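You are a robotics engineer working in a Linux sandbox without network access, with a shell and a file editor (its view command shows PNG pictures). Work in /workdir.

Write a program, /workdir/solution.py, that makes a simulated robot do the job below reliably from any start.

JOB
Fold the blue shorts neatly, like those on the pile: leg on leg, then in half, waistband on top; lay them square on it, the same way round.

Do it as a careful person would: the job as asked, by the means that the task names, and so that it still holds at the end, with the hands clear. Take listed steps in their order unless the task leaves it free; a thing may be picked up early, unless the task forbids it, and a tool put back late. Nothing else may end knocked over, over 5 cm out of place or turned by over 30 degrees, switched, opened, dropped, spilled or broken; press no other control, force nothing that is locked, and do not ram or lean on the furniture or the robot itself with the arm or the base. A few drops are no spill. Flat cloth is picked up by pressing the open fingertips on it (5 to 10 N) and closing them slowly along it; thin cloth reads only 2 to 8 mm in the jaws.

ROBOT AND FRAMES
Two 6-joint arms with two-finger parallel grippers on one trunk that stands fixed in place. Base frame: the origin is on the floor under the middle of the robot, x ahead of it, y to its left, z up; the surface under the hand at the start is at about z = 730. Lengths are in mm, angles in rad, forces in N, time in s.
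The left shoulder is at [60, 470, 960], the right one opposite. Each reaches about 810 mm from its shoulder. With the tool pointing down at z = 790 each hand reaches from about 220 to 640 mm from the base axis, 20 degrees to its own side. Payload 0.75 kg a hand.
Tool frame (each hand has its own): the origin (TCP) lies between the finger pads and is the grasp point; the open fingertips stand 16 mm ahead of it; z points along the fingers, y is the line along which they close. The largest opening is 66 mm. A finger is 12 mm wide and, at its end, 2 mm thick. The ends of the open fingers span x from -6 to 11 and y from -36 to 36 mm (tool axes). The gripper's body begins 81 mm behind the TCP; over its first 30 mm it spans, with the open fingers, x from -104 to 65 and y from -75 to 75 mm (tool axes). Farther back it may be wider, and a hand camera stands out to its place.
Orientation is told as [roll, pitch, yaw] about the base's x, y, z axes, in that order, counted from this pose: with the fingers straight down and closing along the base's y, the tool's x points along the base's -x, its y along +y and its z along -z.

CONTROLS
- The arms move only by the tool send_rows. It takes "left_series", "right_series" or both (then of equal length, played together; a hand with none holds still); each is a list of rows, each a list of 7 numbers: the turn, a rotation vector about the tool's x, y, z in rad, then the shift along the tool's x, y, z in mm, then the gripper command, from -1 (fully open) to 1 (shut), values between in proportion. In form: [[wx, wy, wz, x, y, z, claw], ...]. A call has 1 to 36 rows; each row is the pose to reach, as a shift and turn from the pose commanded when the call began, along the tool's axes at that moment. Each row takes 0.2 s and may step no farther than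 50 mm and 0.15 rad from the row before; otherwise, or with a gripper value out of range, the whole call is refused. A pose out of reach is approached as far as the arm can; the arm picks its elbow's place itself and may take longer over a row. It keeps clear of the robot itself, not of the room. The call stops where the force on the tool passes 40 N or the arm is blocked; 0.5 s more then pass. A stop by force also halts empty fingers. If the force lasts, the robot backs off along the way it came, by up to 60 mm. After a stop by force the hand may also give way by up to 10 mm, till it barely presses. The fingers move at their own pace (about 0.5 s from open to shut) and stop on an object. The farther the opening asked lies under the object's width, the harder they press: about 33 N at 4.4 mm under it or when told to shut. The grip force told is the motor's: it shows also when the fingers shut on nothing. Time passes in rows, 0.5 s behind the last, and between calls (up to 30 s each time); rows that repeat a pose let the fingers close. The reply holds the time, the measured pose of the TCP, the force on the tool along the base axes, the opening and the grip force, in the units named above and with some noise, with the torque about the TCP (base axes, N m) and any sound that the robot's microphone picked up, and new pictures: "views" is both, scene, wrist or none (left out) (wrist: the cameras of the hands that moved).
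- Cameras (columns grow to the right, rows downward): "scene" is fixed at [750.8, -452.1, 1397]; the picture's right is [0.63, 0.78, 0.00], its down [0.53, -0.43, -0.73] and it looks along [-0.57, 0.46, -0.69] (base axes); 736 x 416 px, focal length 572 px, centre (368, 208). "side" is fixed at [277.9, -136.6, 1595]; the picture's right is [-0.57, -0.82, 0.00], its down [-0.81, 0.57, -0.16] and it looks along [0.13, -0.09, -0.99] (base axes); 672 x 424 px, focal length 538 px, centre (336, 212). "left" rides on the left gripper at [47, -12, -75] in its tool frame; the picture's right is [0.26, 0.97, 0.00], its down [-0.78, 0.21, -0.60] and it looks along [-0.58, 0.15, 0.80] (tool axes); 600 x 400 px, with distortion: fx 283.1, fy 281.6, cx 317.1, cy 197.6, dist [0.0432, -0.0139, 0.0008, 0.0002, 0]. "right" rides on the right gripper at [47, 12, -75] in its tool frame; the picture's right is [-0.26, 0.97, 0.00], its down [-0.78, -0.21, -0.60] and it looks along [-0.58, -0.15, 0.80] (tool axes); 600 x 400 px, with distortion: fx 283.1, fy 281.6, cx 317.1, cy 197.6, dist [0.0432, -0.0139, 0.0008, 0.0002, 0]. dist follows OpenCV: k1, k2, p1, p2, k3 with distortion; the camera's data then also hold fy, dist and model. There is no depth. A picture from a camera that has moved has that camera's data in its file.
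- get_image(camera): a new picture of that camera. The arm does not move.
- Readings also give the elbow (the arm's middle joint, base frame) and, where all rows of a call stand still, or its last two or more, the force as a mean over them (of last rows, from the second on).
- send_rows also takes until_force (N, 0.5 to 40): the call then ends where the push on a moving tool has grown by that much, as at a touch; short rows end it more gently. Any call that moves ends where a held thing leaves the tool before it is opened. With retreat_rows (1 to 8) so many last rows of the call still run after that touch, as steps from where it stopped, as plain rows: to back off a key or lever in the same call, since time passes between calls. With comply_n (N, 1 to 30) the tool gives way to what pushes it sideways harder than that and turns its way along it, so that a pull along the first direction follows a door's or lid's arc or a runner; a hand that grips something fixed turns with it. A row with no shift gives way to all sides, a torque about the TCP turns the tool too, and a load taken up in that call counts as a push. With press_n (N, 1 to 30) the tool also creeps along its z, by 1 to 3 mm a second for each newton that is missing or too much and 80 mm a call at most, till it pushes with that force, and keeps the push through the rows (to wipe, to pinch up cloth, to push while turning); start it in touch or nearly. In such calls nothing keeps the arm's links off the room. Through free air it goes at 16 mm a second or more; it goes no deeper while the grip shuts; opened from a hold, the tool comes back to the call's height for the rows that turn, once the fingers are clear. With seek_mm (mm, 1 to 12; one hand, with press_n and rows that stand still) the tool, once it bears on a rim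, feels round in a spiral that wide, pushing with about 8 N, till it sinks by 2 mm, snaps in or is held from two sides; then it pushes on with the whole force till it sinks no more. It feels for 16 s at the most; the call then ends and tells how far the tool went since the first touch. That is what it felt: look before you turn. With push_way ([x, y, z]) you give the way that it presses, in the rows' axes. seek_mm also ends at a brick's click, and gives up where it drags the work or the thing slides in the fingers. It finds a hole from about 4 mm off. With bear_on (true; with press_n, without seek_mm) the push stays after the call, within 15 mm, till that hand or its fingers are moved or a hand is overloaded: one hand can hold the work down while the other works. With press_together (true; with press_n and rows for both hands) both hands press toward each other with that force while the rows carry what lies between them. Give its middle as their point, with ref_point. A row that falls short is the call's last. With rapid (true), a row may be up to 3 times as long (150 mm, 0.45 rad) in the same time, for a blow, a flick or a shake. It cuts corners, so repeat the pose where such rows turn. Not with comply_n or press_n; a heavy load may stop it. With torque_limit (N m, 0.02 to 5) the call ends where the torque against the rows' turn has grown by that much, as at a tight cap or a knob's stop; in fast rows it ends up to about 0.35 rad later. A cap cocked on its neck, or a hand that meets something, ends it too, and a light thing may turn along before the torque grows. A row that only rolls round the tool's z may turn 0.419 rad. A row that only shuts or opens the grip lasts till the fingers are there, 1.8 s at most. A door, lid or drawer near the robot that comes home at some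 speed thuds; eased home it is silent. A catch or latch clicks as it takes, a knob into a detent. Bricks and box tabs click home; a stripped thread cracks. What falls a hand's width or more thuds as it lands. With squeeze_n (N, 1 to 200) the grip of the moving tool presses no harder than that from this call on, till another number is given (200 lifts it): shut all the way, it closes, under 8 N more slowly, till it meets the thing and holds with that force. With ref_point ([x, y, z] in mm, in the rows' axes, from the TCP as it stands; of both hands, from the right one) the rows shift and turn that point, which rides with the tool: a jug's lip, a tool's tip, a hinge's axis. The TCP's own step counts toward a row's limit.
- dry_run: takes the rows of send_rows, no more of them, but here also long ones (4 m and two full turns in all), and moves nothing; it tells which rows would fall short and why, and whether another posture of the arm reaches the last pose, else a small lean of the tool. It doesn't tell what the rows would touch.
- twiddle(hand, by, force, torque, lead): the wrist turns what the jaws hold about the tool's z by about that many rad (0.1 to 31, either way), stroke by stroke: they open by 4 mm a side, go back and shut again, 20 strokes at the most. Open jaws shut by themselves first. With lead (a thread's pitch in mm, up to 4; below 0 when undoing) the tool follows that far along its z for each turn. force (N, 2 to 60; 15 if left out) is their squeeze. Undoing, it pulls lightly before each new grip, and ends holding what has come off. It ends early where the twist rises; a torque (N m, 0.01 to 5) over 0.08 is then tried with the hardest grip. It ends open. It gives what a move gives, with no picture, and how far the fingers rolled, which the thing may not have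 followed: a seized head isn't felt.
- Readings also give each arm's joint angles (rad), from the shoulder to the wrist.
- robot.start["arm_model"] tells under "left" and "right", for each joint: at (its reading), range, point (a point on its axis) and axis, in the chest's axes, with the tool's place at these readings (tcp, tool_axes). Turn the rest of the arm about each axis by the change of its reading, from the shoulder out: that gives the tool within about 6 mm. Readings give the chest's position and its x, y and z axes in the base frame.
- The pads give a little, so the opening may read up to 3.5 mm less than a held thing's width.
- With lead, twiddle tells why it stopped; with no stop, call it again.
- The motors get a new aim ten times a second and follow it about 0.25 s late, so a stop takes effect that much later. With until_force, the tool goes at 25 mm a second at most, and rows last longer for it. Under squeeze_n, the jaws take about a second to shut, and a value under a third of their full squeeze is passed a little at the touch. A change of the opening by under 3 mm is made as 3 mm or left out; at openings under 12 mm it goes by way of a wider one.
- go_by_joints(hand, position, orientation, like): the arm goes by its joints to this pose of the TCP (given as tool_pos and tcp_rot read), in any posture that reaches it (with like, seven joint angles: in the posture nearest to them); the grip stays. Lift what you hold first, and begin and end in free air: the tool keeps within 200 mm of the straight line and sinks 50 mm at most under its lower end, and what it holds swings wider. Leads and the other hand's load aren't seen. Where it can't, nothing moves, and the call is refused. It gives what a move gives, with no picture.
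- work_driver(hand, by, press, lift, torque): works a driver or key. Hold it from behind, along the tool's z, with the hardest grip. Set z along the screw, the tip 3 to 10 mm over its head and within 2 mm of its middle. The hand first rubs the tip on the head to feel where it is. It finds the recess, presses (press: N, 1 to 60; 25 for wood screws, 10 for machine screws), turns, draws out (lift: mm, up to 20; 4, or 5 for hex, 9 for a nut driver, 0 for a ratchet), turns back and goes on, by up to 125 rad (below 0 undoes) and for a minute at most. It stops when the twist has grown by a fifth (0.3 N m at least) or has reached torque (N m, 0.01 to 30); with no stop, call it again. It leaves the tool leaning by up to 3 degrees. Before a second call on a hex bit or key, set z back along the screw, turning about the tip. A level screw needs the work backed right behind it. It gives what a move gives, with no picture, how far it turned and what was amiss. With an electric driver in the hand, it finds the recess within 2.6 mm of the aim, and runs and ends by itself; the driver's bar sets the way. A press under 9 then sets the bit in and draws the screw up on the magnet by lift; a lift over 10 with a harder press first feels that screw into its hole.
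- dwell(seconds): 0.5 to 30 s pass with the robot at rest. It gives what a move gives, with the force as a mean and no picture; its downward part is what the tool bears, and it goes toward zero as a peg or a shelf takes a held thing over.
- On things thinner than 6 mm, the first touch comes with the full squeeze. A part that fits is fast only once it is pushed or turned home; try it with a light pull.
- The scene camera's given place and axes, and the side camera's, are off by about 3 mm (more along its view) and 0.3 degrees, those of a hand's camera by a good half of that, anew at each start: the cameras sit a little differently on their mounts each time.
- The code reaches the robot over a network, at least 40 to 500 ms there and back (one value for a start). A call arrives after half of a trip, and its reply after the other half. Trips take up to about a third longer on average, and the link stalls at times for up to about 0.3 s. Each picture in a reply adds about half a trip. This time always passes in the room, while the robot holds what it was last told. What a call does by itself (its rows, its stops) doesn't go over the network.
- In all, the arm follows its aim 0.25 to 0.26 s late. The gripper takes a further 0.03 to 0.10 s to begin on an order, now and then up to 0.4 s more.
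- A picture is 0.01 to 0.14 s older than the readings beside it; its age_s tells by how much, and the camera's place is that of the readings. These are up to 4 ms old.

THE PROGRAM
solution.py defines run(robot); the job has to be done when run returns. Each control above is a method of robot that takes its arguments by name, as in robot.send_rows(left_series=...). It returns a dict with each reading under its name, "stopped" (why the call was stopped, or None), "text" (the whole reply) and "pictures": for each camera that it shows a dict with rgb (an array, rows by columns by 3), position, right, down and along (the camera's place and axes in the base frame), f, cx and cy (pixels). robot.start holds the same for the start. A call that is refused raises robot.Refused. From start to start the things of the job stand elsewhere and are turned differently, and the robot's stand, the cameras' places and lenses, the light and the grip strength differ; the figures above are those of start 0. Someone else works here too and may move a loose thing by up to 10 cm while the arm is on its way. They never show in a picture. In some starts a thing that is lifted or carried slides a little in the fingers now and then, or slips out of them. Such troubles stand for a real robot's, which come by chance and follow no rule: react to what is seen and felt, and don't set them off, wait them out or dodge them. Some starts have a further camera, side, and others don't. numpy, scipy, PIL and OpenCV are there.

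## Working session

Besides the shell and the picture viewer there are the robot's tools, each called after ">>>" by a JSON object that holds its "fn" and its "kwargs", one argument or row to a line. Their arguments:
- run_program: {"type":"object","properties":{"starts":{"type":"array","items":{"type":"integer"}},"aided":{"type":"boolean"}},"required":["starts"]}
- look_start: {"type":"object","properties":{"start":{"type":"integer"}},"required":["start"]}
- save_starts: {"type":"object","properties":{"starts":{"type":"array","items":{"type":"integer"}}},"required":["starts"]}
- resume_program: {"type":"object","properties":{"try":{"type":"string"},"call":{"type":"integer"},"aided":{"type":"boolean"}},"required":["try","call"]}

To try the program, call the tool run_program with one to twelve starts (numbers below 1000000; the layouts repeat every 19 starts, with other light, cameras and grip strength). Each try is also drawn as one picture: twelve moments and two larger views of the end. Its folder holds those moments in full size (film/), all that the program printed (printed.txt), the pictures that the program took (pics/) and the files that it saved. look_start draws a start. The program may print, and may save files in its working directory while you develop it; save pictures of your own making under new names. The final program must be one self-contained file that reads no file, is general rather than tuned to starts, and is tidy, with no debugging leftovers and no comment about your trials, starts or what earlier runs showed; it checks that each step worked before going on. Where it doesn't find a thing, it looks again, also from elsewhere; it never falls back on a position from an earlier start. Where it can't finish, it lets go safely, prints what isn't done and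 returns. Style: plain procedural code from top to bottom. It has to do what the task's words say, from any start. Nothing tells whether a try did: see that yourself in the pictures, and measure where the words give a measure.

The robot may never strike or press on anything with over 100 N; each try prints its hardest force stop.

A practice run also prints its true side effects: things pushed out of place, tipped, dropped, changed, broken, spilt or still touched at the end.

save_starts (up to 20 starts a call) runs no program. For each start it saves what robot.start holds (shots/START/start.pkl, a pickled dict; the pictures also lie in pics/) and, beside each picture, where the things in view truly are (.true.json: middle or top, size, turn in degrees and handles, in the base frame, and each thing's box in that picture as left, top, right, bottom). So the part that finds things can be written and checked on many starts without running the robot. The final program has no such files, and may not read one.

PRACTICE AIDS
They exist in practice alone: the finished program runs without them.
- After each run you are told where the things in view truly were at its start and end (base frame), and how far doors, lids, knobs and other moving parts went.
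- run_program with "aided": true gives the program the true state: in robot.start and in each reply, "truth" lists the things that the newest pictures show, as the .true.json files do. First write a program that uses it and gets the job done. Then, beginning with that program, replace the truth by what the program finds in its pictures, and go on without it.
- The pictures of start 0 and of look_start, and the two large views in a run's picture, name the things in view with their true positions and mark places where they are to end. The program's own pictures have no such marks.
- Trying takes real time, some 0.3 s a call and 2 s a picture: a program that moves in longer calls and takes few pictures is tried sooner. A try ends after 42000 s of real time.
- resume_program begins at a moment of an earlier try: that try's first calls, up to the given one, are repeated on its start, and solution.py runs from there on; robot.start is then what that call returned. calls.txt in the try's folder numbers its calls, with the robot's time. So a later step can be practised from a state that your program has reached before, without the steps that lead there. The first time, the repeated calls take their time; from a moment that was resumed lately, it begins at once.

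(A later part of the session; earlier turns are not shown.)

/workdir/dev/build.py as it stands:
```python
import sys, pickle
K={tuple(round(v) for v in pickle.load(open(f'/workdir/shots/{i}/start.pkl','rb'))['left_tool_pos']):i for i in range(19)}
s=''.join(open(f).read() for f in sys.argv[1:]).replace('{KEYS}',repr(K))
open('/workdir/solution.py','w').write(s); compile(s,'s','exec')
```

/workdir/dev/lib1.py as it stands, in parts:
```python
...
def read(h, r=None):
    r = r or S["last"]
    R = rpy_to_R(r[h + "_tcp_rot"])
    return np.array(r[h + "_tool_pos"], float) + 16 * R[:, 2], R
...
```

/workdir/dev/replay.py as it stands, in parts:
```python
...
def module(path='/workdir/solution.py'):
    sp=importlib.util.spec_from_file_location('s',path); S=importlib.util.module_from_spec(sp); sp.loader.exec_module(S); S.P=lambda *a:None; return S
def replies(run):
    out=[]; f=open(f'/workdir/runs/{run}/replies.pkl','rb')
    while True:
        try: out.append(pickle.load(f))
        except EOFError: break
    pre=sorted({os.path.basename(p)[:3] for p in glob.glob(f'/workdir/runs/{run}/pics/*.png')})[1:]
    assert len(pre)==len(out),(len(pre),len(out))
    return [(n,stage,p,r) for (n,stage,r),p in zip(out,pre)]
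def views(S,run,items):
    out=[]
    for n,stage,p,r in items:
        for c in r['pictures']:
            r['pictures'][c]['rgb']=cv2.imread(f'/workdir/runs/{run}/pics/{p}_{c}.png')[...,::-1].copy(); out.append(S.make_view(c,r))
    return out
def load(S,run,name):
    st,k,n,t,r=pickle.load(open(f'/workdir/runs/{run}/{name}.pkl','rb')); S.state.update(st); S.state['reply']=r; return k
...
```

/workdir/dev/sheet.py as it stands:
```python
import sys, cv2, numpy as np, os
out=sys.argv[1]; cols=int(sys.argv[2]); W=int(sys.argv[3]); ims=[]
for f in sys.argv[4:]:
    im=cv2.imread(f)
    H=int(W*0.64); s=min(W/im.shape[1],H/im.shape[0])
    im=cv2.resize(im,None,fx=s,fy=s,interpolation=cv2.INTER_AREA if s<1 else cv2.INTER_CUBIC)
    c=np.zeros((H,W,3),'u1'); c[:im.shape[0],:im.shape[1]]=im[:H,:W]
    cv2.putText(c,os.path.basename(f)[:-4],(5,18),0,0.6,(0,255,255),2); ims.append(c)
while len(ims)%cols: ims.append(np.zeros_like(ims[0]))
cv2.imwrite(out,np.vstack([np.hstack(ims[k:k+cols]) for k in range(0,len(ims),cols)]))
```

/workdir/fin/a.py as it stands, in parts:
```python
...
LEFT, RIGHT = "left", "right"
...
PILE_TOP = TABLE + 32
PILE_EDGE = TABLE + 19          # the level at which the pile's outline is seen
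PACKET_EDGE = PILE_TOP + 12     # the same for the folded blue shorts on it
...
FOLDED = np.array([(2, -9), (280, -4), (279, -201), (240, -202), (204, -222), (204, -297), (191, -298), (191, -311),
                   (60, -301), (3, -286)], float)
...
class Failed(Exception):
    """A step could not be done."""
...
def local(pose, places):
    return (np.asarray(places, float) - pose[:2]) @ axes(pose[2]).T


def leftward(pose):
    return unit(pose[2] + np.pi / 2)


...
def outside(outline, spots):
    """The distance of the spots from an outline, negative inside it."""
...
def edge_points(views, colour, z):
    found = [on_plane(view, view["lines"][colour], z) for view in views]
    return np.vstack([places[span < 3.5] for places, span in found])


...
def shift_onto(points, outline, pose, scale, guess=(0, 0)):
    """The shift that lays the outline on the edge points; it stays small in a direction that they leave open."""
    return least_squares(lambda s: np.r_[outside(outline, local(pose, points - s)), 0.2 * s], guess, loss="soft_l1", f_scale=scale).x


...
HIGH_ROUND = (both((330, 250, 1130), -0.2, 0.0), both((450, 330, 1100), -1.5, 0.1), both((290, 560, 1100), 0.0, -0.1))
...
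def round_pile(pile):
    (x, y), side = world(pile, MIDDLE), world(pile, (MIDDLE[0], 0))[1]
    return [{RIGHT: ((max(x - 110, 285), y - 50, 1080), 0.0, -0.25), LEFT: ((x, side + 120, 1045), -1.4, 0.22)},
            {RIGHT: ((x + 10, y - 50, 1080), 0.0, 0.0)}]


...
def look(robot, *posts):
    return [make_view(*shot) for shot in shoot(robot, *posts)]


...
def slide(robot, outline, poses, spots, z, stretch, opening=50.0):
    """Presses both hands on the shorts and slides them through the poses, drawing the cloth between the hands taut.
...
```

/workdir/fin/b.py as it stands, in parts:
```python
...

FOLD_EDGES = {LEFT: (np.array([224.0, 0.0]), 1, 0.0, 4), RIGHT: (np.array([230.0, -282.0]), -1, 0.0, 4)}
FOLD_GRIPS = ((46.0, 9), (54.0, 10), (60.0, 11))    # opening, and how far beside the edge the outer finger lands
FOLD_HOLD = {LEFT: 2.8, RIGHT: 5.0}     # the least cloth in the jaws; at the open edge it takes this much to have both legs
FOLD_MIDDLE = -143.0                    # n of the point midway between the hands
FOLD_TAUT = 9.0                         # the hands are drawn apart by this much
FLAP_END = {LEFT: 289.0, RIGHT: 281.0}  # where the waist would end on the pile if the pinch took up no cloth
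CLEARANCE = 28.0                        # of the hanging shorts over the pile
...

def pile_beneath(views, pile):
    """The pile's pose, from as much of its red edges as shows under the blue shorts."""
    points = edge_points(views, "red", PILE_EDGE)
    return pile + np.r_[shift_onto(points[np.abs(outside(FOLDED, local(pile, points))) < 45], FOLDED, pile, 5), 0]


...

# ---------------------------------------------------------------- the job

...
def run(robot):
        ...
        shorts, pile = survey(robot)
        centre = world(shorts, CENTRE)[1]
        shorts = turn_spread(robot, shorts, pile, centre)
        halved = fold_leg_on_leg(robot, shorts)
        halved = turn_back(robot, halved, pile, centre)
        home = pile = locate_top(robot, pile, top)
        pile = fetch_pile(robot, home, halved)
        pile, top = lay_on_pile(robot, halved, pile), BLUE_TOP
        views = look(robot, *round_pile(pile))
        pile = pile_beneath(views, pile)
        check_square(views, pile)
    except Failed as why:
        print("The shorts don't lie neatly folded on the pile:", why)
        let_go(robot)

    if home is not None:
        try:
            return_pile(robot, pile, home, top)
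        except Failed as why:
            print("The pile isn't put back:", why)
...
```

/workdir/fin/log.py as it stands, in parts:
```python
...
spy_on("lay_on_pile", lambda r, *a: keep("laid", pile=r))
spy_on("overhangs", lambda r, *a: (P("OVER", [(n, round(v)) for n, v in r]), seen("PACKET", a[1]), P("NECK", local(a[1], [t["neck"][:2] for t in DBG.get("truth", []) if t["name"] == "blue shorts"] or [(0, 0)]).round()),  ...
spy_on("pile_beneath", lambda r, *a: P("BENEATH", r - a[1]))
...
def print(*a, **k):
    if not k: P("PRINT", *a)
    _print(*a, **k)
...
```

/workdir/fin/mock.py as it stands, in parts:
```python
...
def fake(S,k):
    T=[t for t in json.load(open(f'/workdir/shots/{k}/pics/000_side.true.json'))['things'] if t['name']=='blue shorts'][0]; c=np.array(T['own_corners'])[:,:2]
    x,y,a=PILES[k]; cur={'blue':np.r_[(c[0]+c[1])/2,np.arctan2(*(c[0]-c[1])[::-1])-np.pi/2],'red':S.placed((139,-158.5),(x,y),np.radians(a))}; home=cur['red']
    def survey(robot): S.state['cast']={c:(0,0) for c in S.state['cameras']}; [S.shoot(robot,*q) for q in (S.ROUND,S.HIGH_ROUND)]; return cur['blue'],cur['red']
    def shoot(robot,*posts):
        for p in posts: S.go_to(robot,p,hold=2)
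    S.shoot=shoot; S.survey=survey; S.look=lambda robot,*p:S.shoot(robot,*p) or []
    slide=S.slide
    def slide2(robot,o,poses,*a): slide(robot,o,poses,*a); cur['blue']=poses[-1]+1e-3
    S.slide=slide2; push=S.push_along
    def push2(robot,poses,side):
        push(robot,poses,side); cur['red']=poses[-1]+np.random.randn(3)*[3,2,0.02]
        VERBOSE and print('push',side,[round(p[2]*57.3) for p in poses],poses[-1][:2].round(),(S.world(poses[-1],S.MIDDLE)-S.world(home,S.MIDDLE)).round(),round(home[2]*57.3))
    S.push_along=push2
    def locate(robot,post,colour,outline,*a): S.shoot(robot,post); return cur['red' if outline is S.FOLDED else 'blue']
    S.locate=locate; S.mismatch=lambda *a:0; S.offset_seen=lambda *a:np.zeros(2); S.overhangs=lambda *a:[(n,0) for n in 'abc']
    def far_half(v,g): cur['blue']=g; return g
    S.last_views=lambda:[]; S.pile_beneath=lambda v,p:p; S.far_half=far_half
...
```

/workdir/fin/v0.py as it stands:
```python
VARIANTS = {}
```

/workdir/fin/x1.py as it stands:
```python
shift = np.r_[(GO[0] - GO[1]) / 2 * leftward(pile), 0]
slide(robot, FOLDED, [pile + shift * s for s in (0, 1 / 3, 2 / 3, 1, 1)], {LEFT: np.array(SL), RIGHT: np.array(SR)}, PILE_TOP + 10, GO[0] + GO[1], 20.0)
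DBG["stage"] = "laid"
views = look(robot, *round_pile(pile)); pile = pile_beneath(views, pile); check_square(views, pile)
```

View /workdir/pics/s.png

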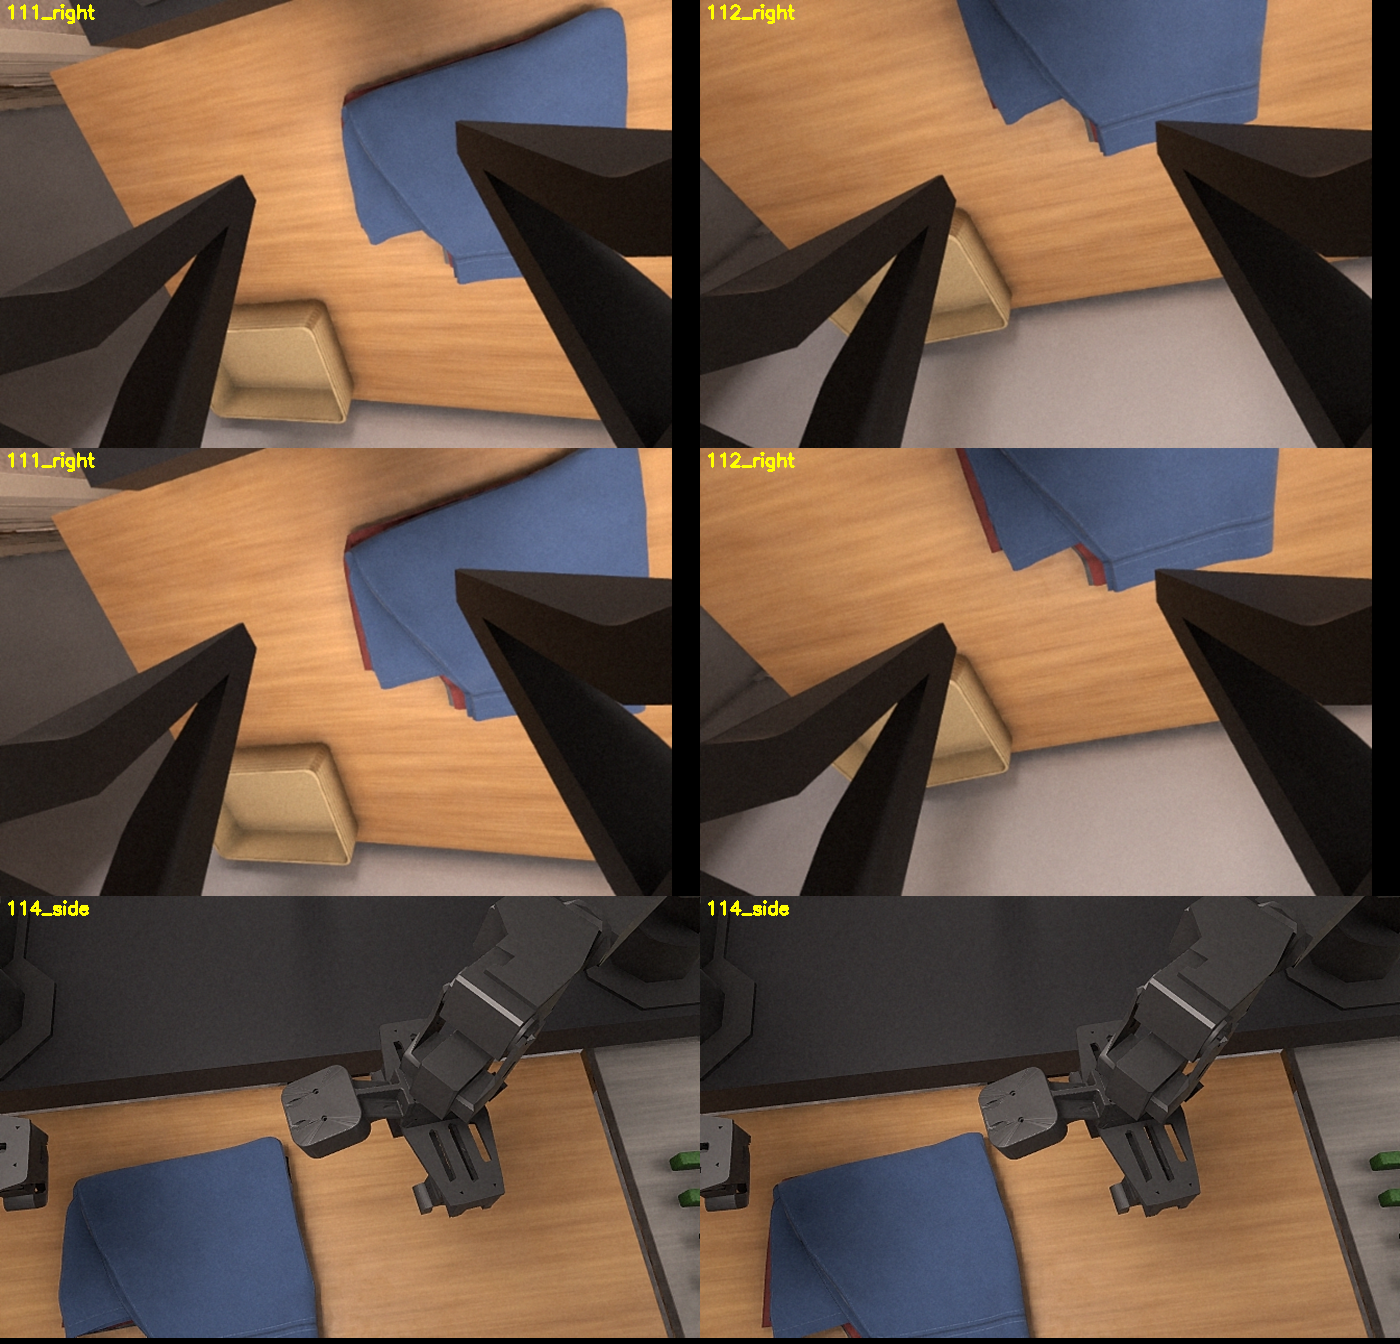

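```bash
cd /workdir && cat > dev/t_len.py <<'E'
import sys; sys.path.insert(0,'/workdir/dev'); import replay as R, numpy as np, glob, os
S=R.module(); A=[]
for d in [d for r in sys.argv[1:] for d in sorted(glob.glob(f'/workdir/runs/{r}_start*'))]:
    run=os.path.basename(d); pile=R.load(S,run,'laid')['pile']; it=[i for i in R.replies(run) if i[1]=='laid'][:4]
    V=[v for v in R.views(S,run,it) if v['camera'] in S.HANDS]; t=[t for t in it[1][3]['truth'] if t['name']=='blue shorts'][0]
    red=[t for t in it[1][3]['truth'] if t['name']=='folded red shorts'][0]; c=S.local(pile,red['centre'][:2])-S.MIDDLE
    q=S.local(pile,np.array(t['own_corners']+t['corners']+[t['neck']])[:,:2])
    u,n=S.local(pile,S.edge_points(V,'blue',S.PACKET_EDGE)).T
    near=[np.median(u[(np.abs(u)<50)&(np.abs(n-m)<20)]) for m in (-35,-90,-150,-210,-250)]
    far=[np.median(u[(np.abs(u-280)<45)&(np.abs(n-m)<15)]) for m in (-30,-70,-170)]
    A.append(near+far+[q[-1,0],q[2:4,0].max(),q[:,0].max()-np.nanmin(near)])
    print(run.ljust(13),'near',np.round(near),'far',np.round(far),'true neck %.0f waist %.0f'%(q[-1,0],q[2:4,0].max()),'true near corners',q[[4,7],0].round(),'len %.0f'%A[-1][-1],'red off',c.round())
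print(np.nanmean(A,0).round(1),np.nanstd(A,0).round(1))
E
python dev/t_len.py 026 027 030 2>/dev/null; python dev/t_len.py 030 2>/dev/null | tail -1; python dev/sheet.py pics/s.png 2 800 runs/030_start193/pics/093_left.png $(ls runs/032_start193/pics/*_left.png | tail -1) 2>&1 | tail -1; ls runs/030_start193/pics | grep -E "09.*png"
```

```text
026_start0    near [11. 12.  5. -2. -3.] far [296. 288. 276.] true neck 290 waist 270 true near corners [ 14. 290.] len 293 red off [-2. -0.]
026_start12   near [-0. -3. -5. -8. -8.] far [270. 269. 277.] true neck 256 waist 276 true near corners [ -1. 256.] len 284 red off [ 0. -4.]
026_start2    near [-1.  7.  8.  7.  5.] far [272. 273. 272.] true neck 262 waist 274 true near corners [ -0. 265.] len 275 red off [ 1. -2.]
026_start5    near [11.  9.  3. -5. -7.] far [258. 260. 269.] true neck 245 waist 270 true near corners [  8. 245.] len 277 red off [ 0. -4.]
026_start7    near [ 15.  11.  -3. -15. -10.] far [291. 282. 271.] true neck 291 waist 274 true near corners [ 26. 290.] len 305 red off [ 5. -6.]
026_start9    near [  1.  -3. -10. -15.  -8.] far [274. 273. 272.] true neck 257 waist 263 true near corners [ -5. 257.] len 278 red off [-3. -3.]
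027_start10   near [ 3.  8.  9.  9. 11.] far [280. 274. 276.] true neck 279 waist 283 true near corners [  4. 279.] len 281 red off [-25.  -3.]
027_start11   near [11. 15.  8.  0.  3.] far [278. 277. 280.] true neck 266 waist 274 true near corners [ 10. 266.] len 273 red off [-3. -2.]
027_start17   near [ 9. 12.  7.  4.  3.] far [278. 278. 283.] true neck 271 waist 280 true near corners [  9. 271.] len 278 red off [-1. -1.]
027_start18   near [ 6.  7. -1. -7. -9.] far [289. 281. 275.] true neck 283 waist 274 true near corners [ 19. 283.] len 292 red off [ 3. -4.]
027_start2    near [10. 14.  4. -5. -7.] far [265. 285. 265.] true neck 284 waist 259 true near corners [-3. 17.] len 291 red off [ 2. -2.]
027_start5    near [ 2.  2.  1. -1.  1.] far [278. 278. 279.] true neck 272 waist 276 true near corners [ -3. 270.] len 277 red off [ 0. -4.]
030_start193  near [-1.  4. -1. -4. -1.] far [287. 290. 280.] true neck 295 waist 283 true near corners [ 12. 295.] len 299 red off [ 4. -3.]
030_start194  near [10. 10.  5. -2. -3.] far [281. 285. 278.] true neck 284 waist 280 true near corners [ 20. 284.] len 286 red off [-0. -1.]
030_start196  near [11. 12.  5. -1. -4.] far [265. 280. 277.] true neck 278 waist 277 true near corners [ 15. 278.] len 282 red off [-1. -2.]
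030_start198  near [-6.  0. -1. -2. -1.] far [283. 277. 278.] true neck 279 waist 277 true near corners [ -1. 279.] len 285 red off [ 1. -3.]
030_start204  near [ -5.  -7. -13. -16. -15.] far [281. 275. 276.] true neck 276 waist 273 true near corners [ -0. 276.] len 292 red off [-2. -2.]
030_start205  near [3. 7. 7. 4. 2.] far [278. 284. 280.] true neck 287 waist 281 true near corners [  7. 287.] len 285 red off [ 4. -4.]
[  5.1   6.5   1.5  -3.2  -2.8 278.  278.2 275.9 275.3 274.6 285.2] [ 6.1  6.2  5.9  6.9  6.2  9.4  7.   4.4 13.2  6.2  8.5]
[  2.2   4.4   0.5  -3.4  -3.8 279.3 281.7 278.4 283.1 278.3 288.2] [6.7 6.4 6.5 6.2 5.4 6.7 5.1 1.4 6.3 3.4 5.4]
093_left.png
093_right.png
094_right.png
096_scene.png
097_side.png
099_right.png
109_side.png
```

```bash
cd /workdir && python - <<'E'
import cv2,glob,numpy as np
fs=['runs/030_start193/pics/093_left.png',sorted(glob.glob('runs/032_start193/pics/*_left.png'))[-1],'runs/030_start193/pics/096_scene.png',sorted(glob.glob('runs/032_start193/pics/*_scene.png'))[-1]]
ims=[cv2.resize(np.clip(cv2.imread(f)*1.4,0,255).astype('u1'),(840,560),interpolation=cv2.INTER_CUBIC) for f in fs]
cv2.imwrite('pics/s.png',np.vstack([np.hstack(ims[:2]),np.hstack(ims[2:])]))
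E
```

```text
(no output)
```

View /workdir/pics/s.png

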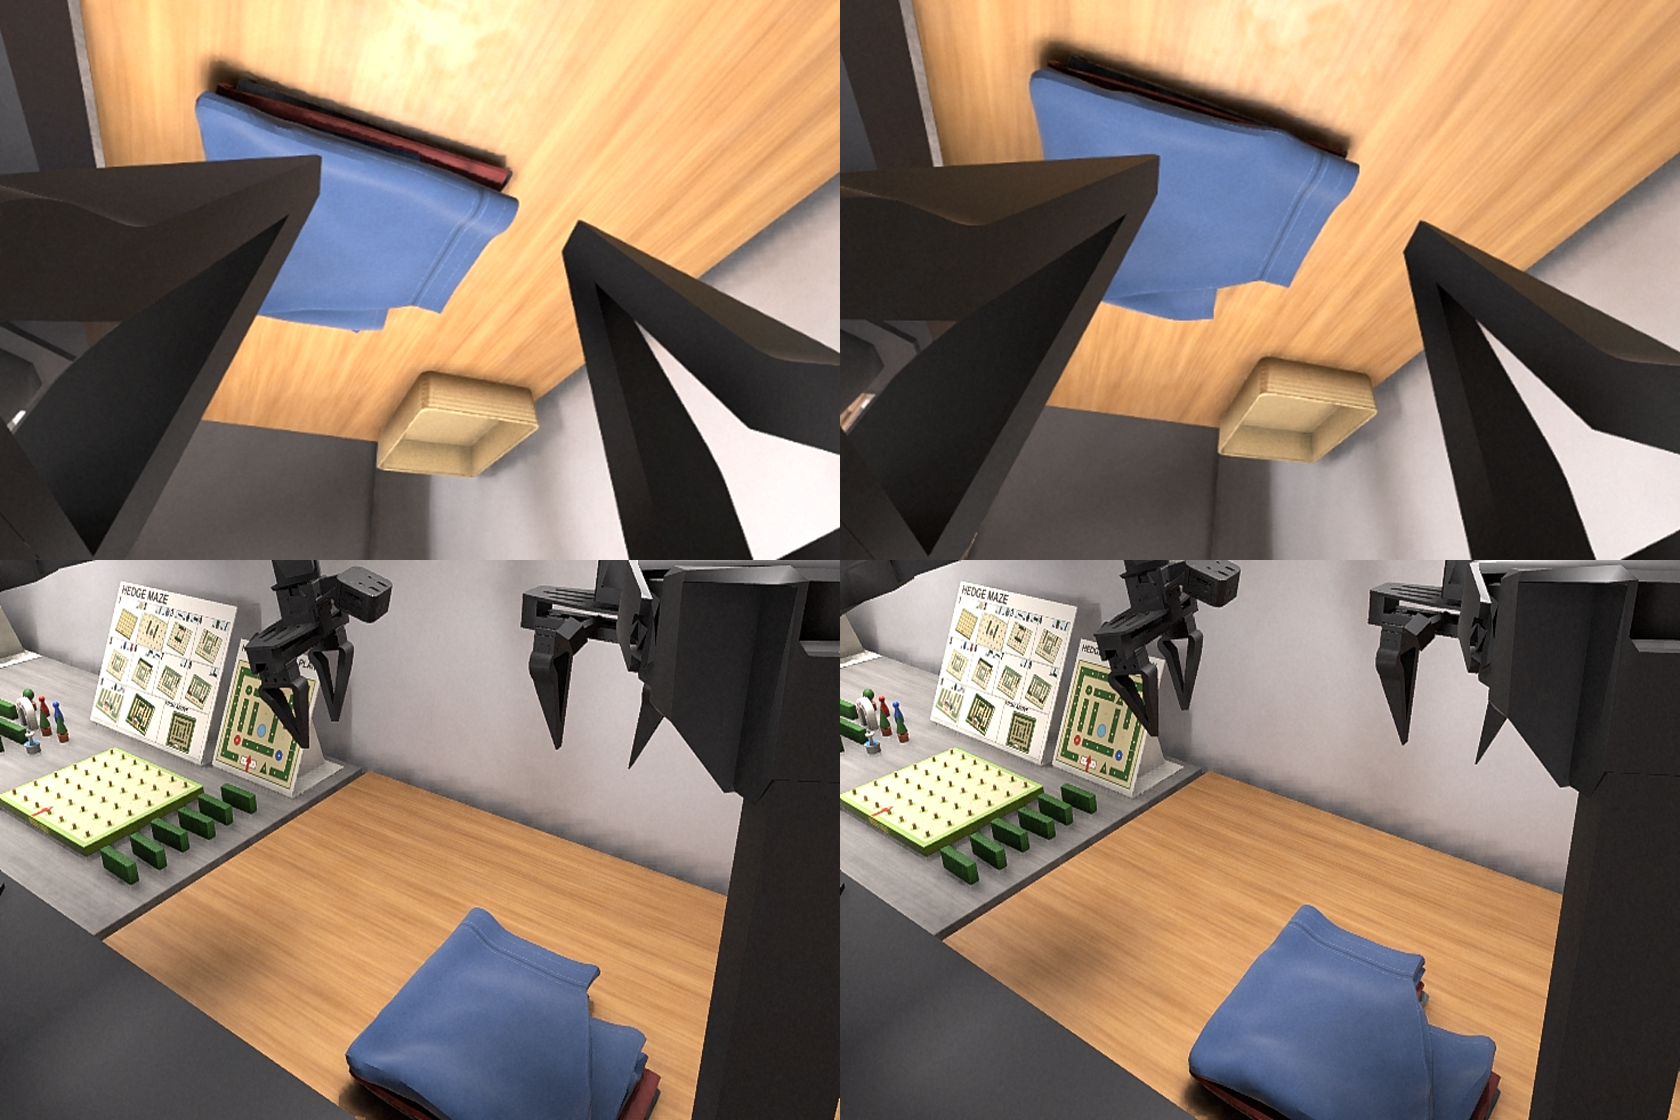

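```bash
cd /workdir && cat > fin/queue.json <<'E'
[{"src":"030_start193","stage":"measured","code":"x1.py","GO":[28,44],"SL":[215,-34],"SR":[158,-266]}]
E
```

```text
(no output)
```

>>> {"fn": "resume_program", "kwargs": {
  "try": "030_start193",
  "call": 79,
  "aided": true
}}

```text
start 193: the program ran to its end; ended at 177 s after 10 calls; force stops 0; side effects: wash pile was pushed out of place; picture: runs/034_start193/film.png
truly, at the start (base frame, mm): blue shorts middle [428.0, -60.0, 733.0], its own corners (two of the hem, then the upper outer ends) [[190.0, 257.0, 736.0], [190.0, -377.0, 736.0], [670.0, -258.0, 737.0], [669.0, 135.0, 740.0]], the middle of its top edge [670.0, -60.0, 732.0], 100% lying open; folded red shorts middle [404.0, -567.0, 754.0], turned -91.0 degrees; folded grey shorts middle [396.0, -566.0, 738.0], turned -94.0 degrees
truly, at the end (base frame, mm): blue shorts middle [396.0, -205.0, 771.0], its own corners (two of the hem, then the upper outer ends) [[465.0, -356.0, 763.0], [481.0, -372.0, 767.0], [551.0, -257.0, 765.0], [548.0, -253.0, 784.0]], the middle of its top edge [548.0, -64.0, 773.0], 31% lying open; folded red shorts middle [408.0, -222.0, 754.0], turned -85.0 degrees; folded grey shorts middle [401.0, -229.0, 738.0], turned -88.0 degrees
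```

```bash
cd /workdir; cut -c1-220 runs/034_start193/log.txt | grep -v "^\[[178]\]"; python - <<'E'
import cv2,glob,numpy as np
g=lambda c,k=-1:sorted(glob.glob(f'runs/034_start193/pics/*_{c}.png'))[k]
ims=[cv2.resize(np.clip(cv2.imread(f)*1.4,0,255).astype('u1'),(840,560),interpolation=cv2.INTER_CUBIC) for f in (g('left'),g('right',-2),g('scene'),g('side'))]
cv2.imwrite('pics/s.png',np.vstack([np.hstack(ims[:2]),np.hstack(ims[2:])]))
E
```

```text
VARIANT {'src': '030_start193', 'stage': 'measured', 'code': 'x1.py', 'GO': [28, 44], 'SL': [215, -34], 'SR': [158, -266]}
      T blue shorts [[466, -353, 764], [491, -344, 765], [551, -257, 765], [547, -262, 781]] neck [548 -70 780] top 796.0
      T folded red  [408.0, -222.0, 754.0] 5.0
      T folded grey [401.0, -229.0, 738.0] 2.0
mismatch blue 0.042 slide
[2] settle<slide<<module> t=166.0 real=44 | l [470 -85 793] d=[-3 -1 -2] tilt=34 roll=-0.0 Fz=1.2 w=20.2/0
      T blue shorts [[466, -353, 764], [491, -344, 765], [551, -257, 765], [548, -261, 781]] neck [548 -70 779] top 796.0
[3] touch<slide<<module> t=167.9 real=73 | l [474 -91 771] d=[ 1 -6  5] tilt=35 roll=-0.1 Fz=6.8 w=20.0/0 | r [ 436 -323  770] d=[-1  2 -8] tilt=1 roll=0.5 Fz=3.0 w=20.2/0
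      T blue shorts [[466, -353, 764], [491, -344, 765], [551, -257, 764], [548, -263, 778]] neck [545 -70 781] top 795.0
[4] touch<slide<<module> t=169.1 real=95 | r [ 436 -323  766] d=[ -1   3 -12] tilt=1 roll=0.5 Fz=5.7 w=20.2/0
      T blue shorts [[466, -355, 764], [491, -344, 767], [551, -257, 764], [548, -263, 778]] neck [545 -70 781] top 795.0
[5] slide<<module> t=171.1 real=133 | l [477 -69 768] d=[ -2 -12   0] tilt=29 roll=-0.9 Fz=4.8 w=20.3/1 | r [ 433 -357  764] d=[  0  12 -14] tilt=1 roll=0.9 Fz=8.5 w=20.2/4
      T blue shorts [[465, -356, 763], [484, -366, 769], [551, -257, 765], [547, -251, 786]] neck [548 -64 773] top 800.0
[6] release<slide<<module> t=172.7 real=197 | l [476 -59 812] d=[ -3  -3 -25] tilt=26 roll=-0.7 Fz=-3.0 w=20.2/0 | r [ 421 -368  831] d=[-11   1 -13] tilt=3 roll=0.8 Fz=-4.5 w=19.2/0
      T blue shorts [[465, -356, 763], [481, -372, 767], [551, -257, 765], [548, -253, 784]] neck [548 -64 773] top 798.0
BENEATH [ 0.3 -0.2  0. ]
OVER [('near', 6), ('near', 5), ('far', 8), ('far', -5), ('left', 2), ('left', -2), ('right', 1), ('right', 3)]
SEEN PACKET [259.9 -72.3   4.4] corners [[183.0, -299.0], [198.0, -316.0], [276.0, -206.0], [273.0, -202.0]]
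NECK [[288. -14.]]
KEEP measured after call 10
```

View /workdir/pics/s.png

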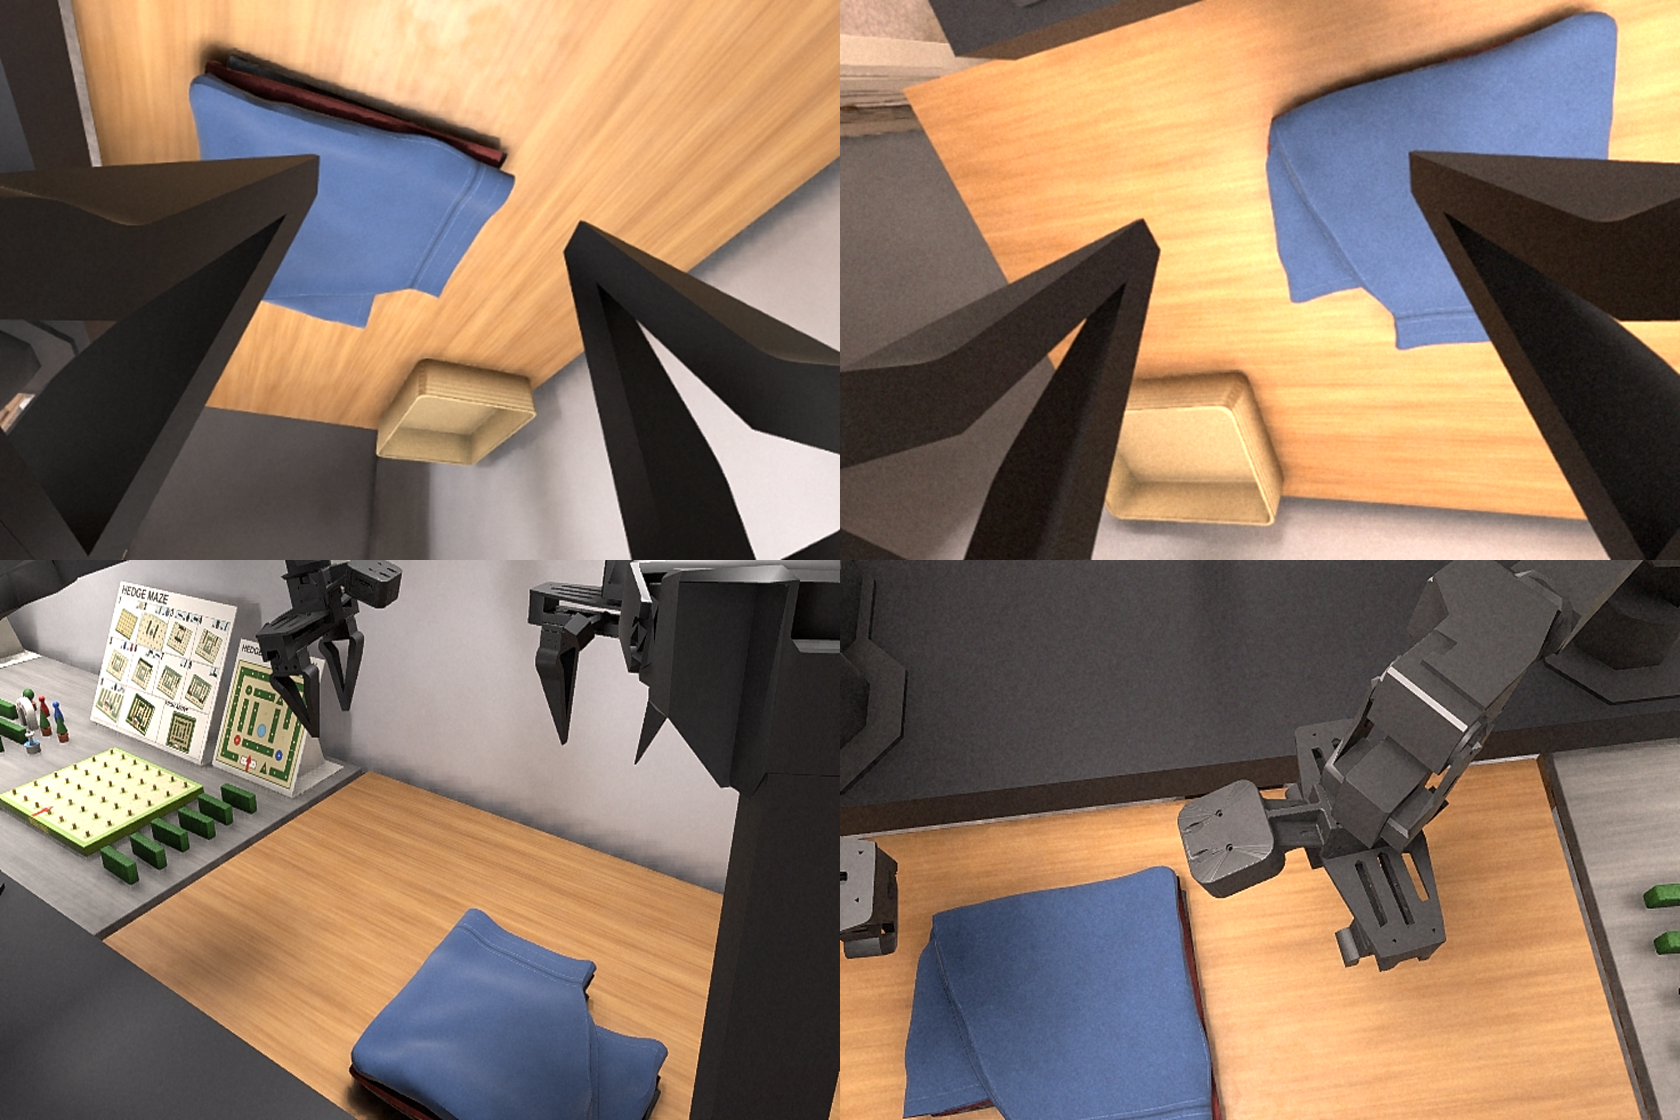

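```bash
cd /workdir && python - <<'E'
b=open('fin/b.py').read()
def rep(s,x,y):
    assert s.count(x)==1,(s.count(x),x); return s.replace(x,y)
b=rep(b,"np.array([224.0, 0.0])","np.array([227.5, 0.0])")
b=rep(b,"np.array([230.0, -282.0])","np.array([231.0, -282.0])")
b=rep(b,"FOLD_MIDDLE = -143.0 ","FOLD_MIDDLE = -144.0 ")
b=rep(b,"{LEFT: 289.0, RIGHT: 281.0}","{LEFT: 288.0, RIGHT: 283.0}")
b=rep(b,b[b.index("def pile_beneath"):b.index("# ---------------------------------------------------------------- the job")],'''# ---------------------------------------------------------------- square on the pile

def pile_beneath(views, pile):
    """The pile's pose, from as much of its red edges as shows under the blue shorts."""
    points = edge_points(views, "red", PILE_EDGE)
    return pile + np.r_[shift_onto(points[np.abs(outside(FOLDED, local(pile, points))) < 45], FOLDED, pile, 5), 0]


def overhangs(views, pile):
    """How far the blue shorts stand out over the pile on each side that is seen."""
    u, n = local(pile, edge_points(views, "blue", PACKET_EDGE)).T
    sides = {"near": (-u, np.abs(n + 145) < 120), "far": (u - 280, np.abs(n + 100) < 85),
             "left": (n - 2, np.abs(u - 140) < 130), "right": (-313 - n, np.abs(u - 165) < 55)}
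    seen = {name: out[along & (np.abs(out) < 45)] for name, (out, along) in sides.items()}
    return {name: np.percentile(out, 88) for name, out in seen.items() if len(out) > 20}


def measure(robot, pile):
    """Looks at the shorts on the pile. Tells the pile's pose and the overhangs."""
    views = []
    for posts in (round_pile(pile), HIGH_ROUND):
        views += look(robot, *posts)
        pile = pile_beneath(views, pile)
        out = overhangs(views, pile)
        if len(out) == 4:
            return pile, out
    raise Failed("the folded shorts aren't seen to lie on the pile")


def spread_to_width(robot, pile):
    """Strokes the waist part to the left and the hems to the right while the shorts are narrower than the pile."""
    pile, out = measure(robot, pile)
    for _ in range(2):
        if out["left"] + out["right"] > -16:
            break
        left, right = 10 + np.clip(-out["left"], 0, 16), 22 + np.clip(-out["right"], -10, 24)    # the arms give by the first part
        poses = [pile + np.r_[share * (left - right) / 2 * leftward(pile), 0] for share in (0, 1 / 3, 2 / 3, 1, 1)]
        slide(robot, FOLDED, poses, {LEFT: (205, -52), RIGHT: (156, -284 - out["right"])}, PILE_TOP + 10, left + right, 20.0)
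        pile, out = measure(robot, pile)
    return pile, out


def check_square(out):
    errors = {**{f"{name} edge": value for name, value in out.items()},
              "length": out["near"] + out["far"], "width": out["left"] + out["right"]}
    worst = max(errors, key=lambda name: abs(errors[name]))
    if abs(errors[worst]) > 25:
        raise Failed(f"their {worst} is {abs(errors[worst]):.0f} mm off the pile's")


''')
b=rep(b,'''        views = look(robot, *round_pile(pile))
        pile = pile_beneath(views, pile)
        check_square(views, pile)
''','''        pile, out = spread_to_width(robot, pile)
        check_square(out)
''')
open('fin/b.py','w').write(b)
m=open('fin/mock.py').read(); m=rep(m,"S.overhangs=lambda *a:[(n,0) for n in 'abc']","S.overhangs=lambda *a:dict(near=0,far=0,left=-8,right=-15)"); open('fin/mock.py','w').write(m)
l=open('fin/log.py').read(); l=rep(l,"[(n, round(v)) for n, v in r]","[(n, round(v)) for n, v in r.items()]"); open('fin/log.py','w').write(l)
E
python dev/build.py fin/a.py fin/b.py fin/log.py fin/v0.py && python fin/mock.py 0 1 2 3 4 5 6 7 8 9 10 11 12 13 14 15 16 17 18 2>&1 | tail -40
python - <<'E'
import sys; sys.path.insert(0,'/workdir/dev'); import replay as R, numpy as np, glob, os
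S=R.module(); over=S.overhangs.__closure__ and [c.cell_contents for c in S.overhangs.__closure__ if getattr(c.cell_contents,'__name__','')=='overhangs'][0]
for d in sorted(glob.glob('/workdir/runs/02[67]_start*')+glob.glob('/workdir/runs/030_start*')):
    run=os.path.basename(d); pile=R.load(S,run,'laid')['pile']; it=[i for i in R.replies(run) if i[1]=='laid']
    V=[v for v in R.views(S,run,it) if v['camera']!='side']; T={t['name']:t for i in it for t in i[3].get('truth') or []}
    red,t=T['folded red shorts'],T['blue shorts']; pile=S.pile_beneath(V,pile)
    q=S.local(np.r_[red['centre'][:2],pile[2]],np.array(t['own_corners']+t['corners']+[t['neck']])[:,:2]); o=over(V,pile)
    print(run.ljust(13),{k:round(v) for k,v in o.items()},'true near %.0f far %.0f left %.0f right %.0f'%(-139-q[:,0].min(),q[:,0].max()-139,q[:,1].max()-158.5,-158.5-q[:,1].min()),'width %.0f / %.0f'%(317+o['left']+o['right'],np.ptp(q[:,1])))
E
```

```text
0 ok 223 81
1 ok 218 81
2 ok 221 81
3 ok 221 81
4 ok 220 81
5 ok 220 81
6 ok 221 81
7 ok 221 81
8 ok 221 81
9 ok 221 81
10 ok 221 81
11 ok 221 81
12 ok 223 81
13 ok 221 81
14 ok 223 81
15 ok 221 81
16 ok 222 81
17 ok 222 81
18 ok 221 81
026_start0    {'near': 7, 'far': 14, 'left': 3, 'right': -14} true near 1 far 14 left -5 right -18 width 306 / 295
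026_start12   {'near': 9, 'far': -3, 'left': -4, 'right': -6} true near 3 far -2 left 0 right -11 width 307 / 307
026_start2    {'near': 2, 'far': -6, 'left': -10, 'right': -13} true near 2 far -6 left -17 right -18 width 294 / 282
026_start5    {'near': 6, 'far': -8, 'left': 3, 'right': 4} true near -3 far -9 left 8 right 2 width 323 / 327
026_start7    {'near': 17, 'far': 7, 'left': 10, 'right': -3} true near 18 far 8 left 11 right -4 width 324 / 325
026_start9    {'near': 12, 'far': -4, 'left': 14, 'right': -20} true near 14 far -12 left 13 right -25 width 311 / 305
027_start10   {'near': -30, 'far': 24, 'left': 5, 'right': -21} true near -30 far 31 left 8 right -24 width 301 / 300
027_start11   {'near': 1, 'far': 0, 'left': 5, 'right': 1} true near -9 far -2 left 10 right -4 width 322 / 323
027_start17   {'near': 0, 'far': 1, 'left': 15, 'right': -7} true near -6 far 4 left 14 right -12 width 325 / 319
027_start18   {'near': 6, 'far': 6, 'left': 2, 'right': -6} true near 9 far 2 left 4 right -6 width 312 / 315
027_start2    {'near': 6, 'far': 3, 'left': -3, 'right': -6} true near 5 far 4 left -3 right -8 width 309 / 306
027_start5    {'near': -1, 'far': 2, 'left': 13, 'right': -18} true near 3 far -2 left 20 right -23 width 313 / 315
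030_start193  {'near': 11, 'far': 9, 'left': -4, 'right': -19} true near -4 far 12 left -5 right -23 width 293 / 289
030_start194  {'near': 3, 'far': 12, 'left': -8, 'right': -6} true near 3 far 6 left -1 right -7 width 303 / 309
030_start196  {'near': 6, 'far': -1, 'left': -8, 'right': 4} true near -6 far 1 left -7 right 8 width 313 / 318
030_start198  {'near': 5, 'far': 1, 'left': -4, 'right': -16} true near 3 far 1 left -5 right -17 width 297 / 295
030_start204  {'near': 16, 'far': 3, 'left': 0, 'right': -9} true near 13 far -1 left -0 right -9 width 308 / 308
030_start205  {'near': -3, 'far': 8, 'left': -7, 'right': -15} true near -3 far 5 left -11 right -21 width 295 / 285
```

```bash
cd /workdir && sed -i 's/if out\["left"\] + out\["right"\] > -16:/if out["left"] + out["right"] > -13:/' fin/b.py && python dev/build.py fin/a.py fin/b.py fin/log.py fin/v0.py
```

```text
(no output)
```

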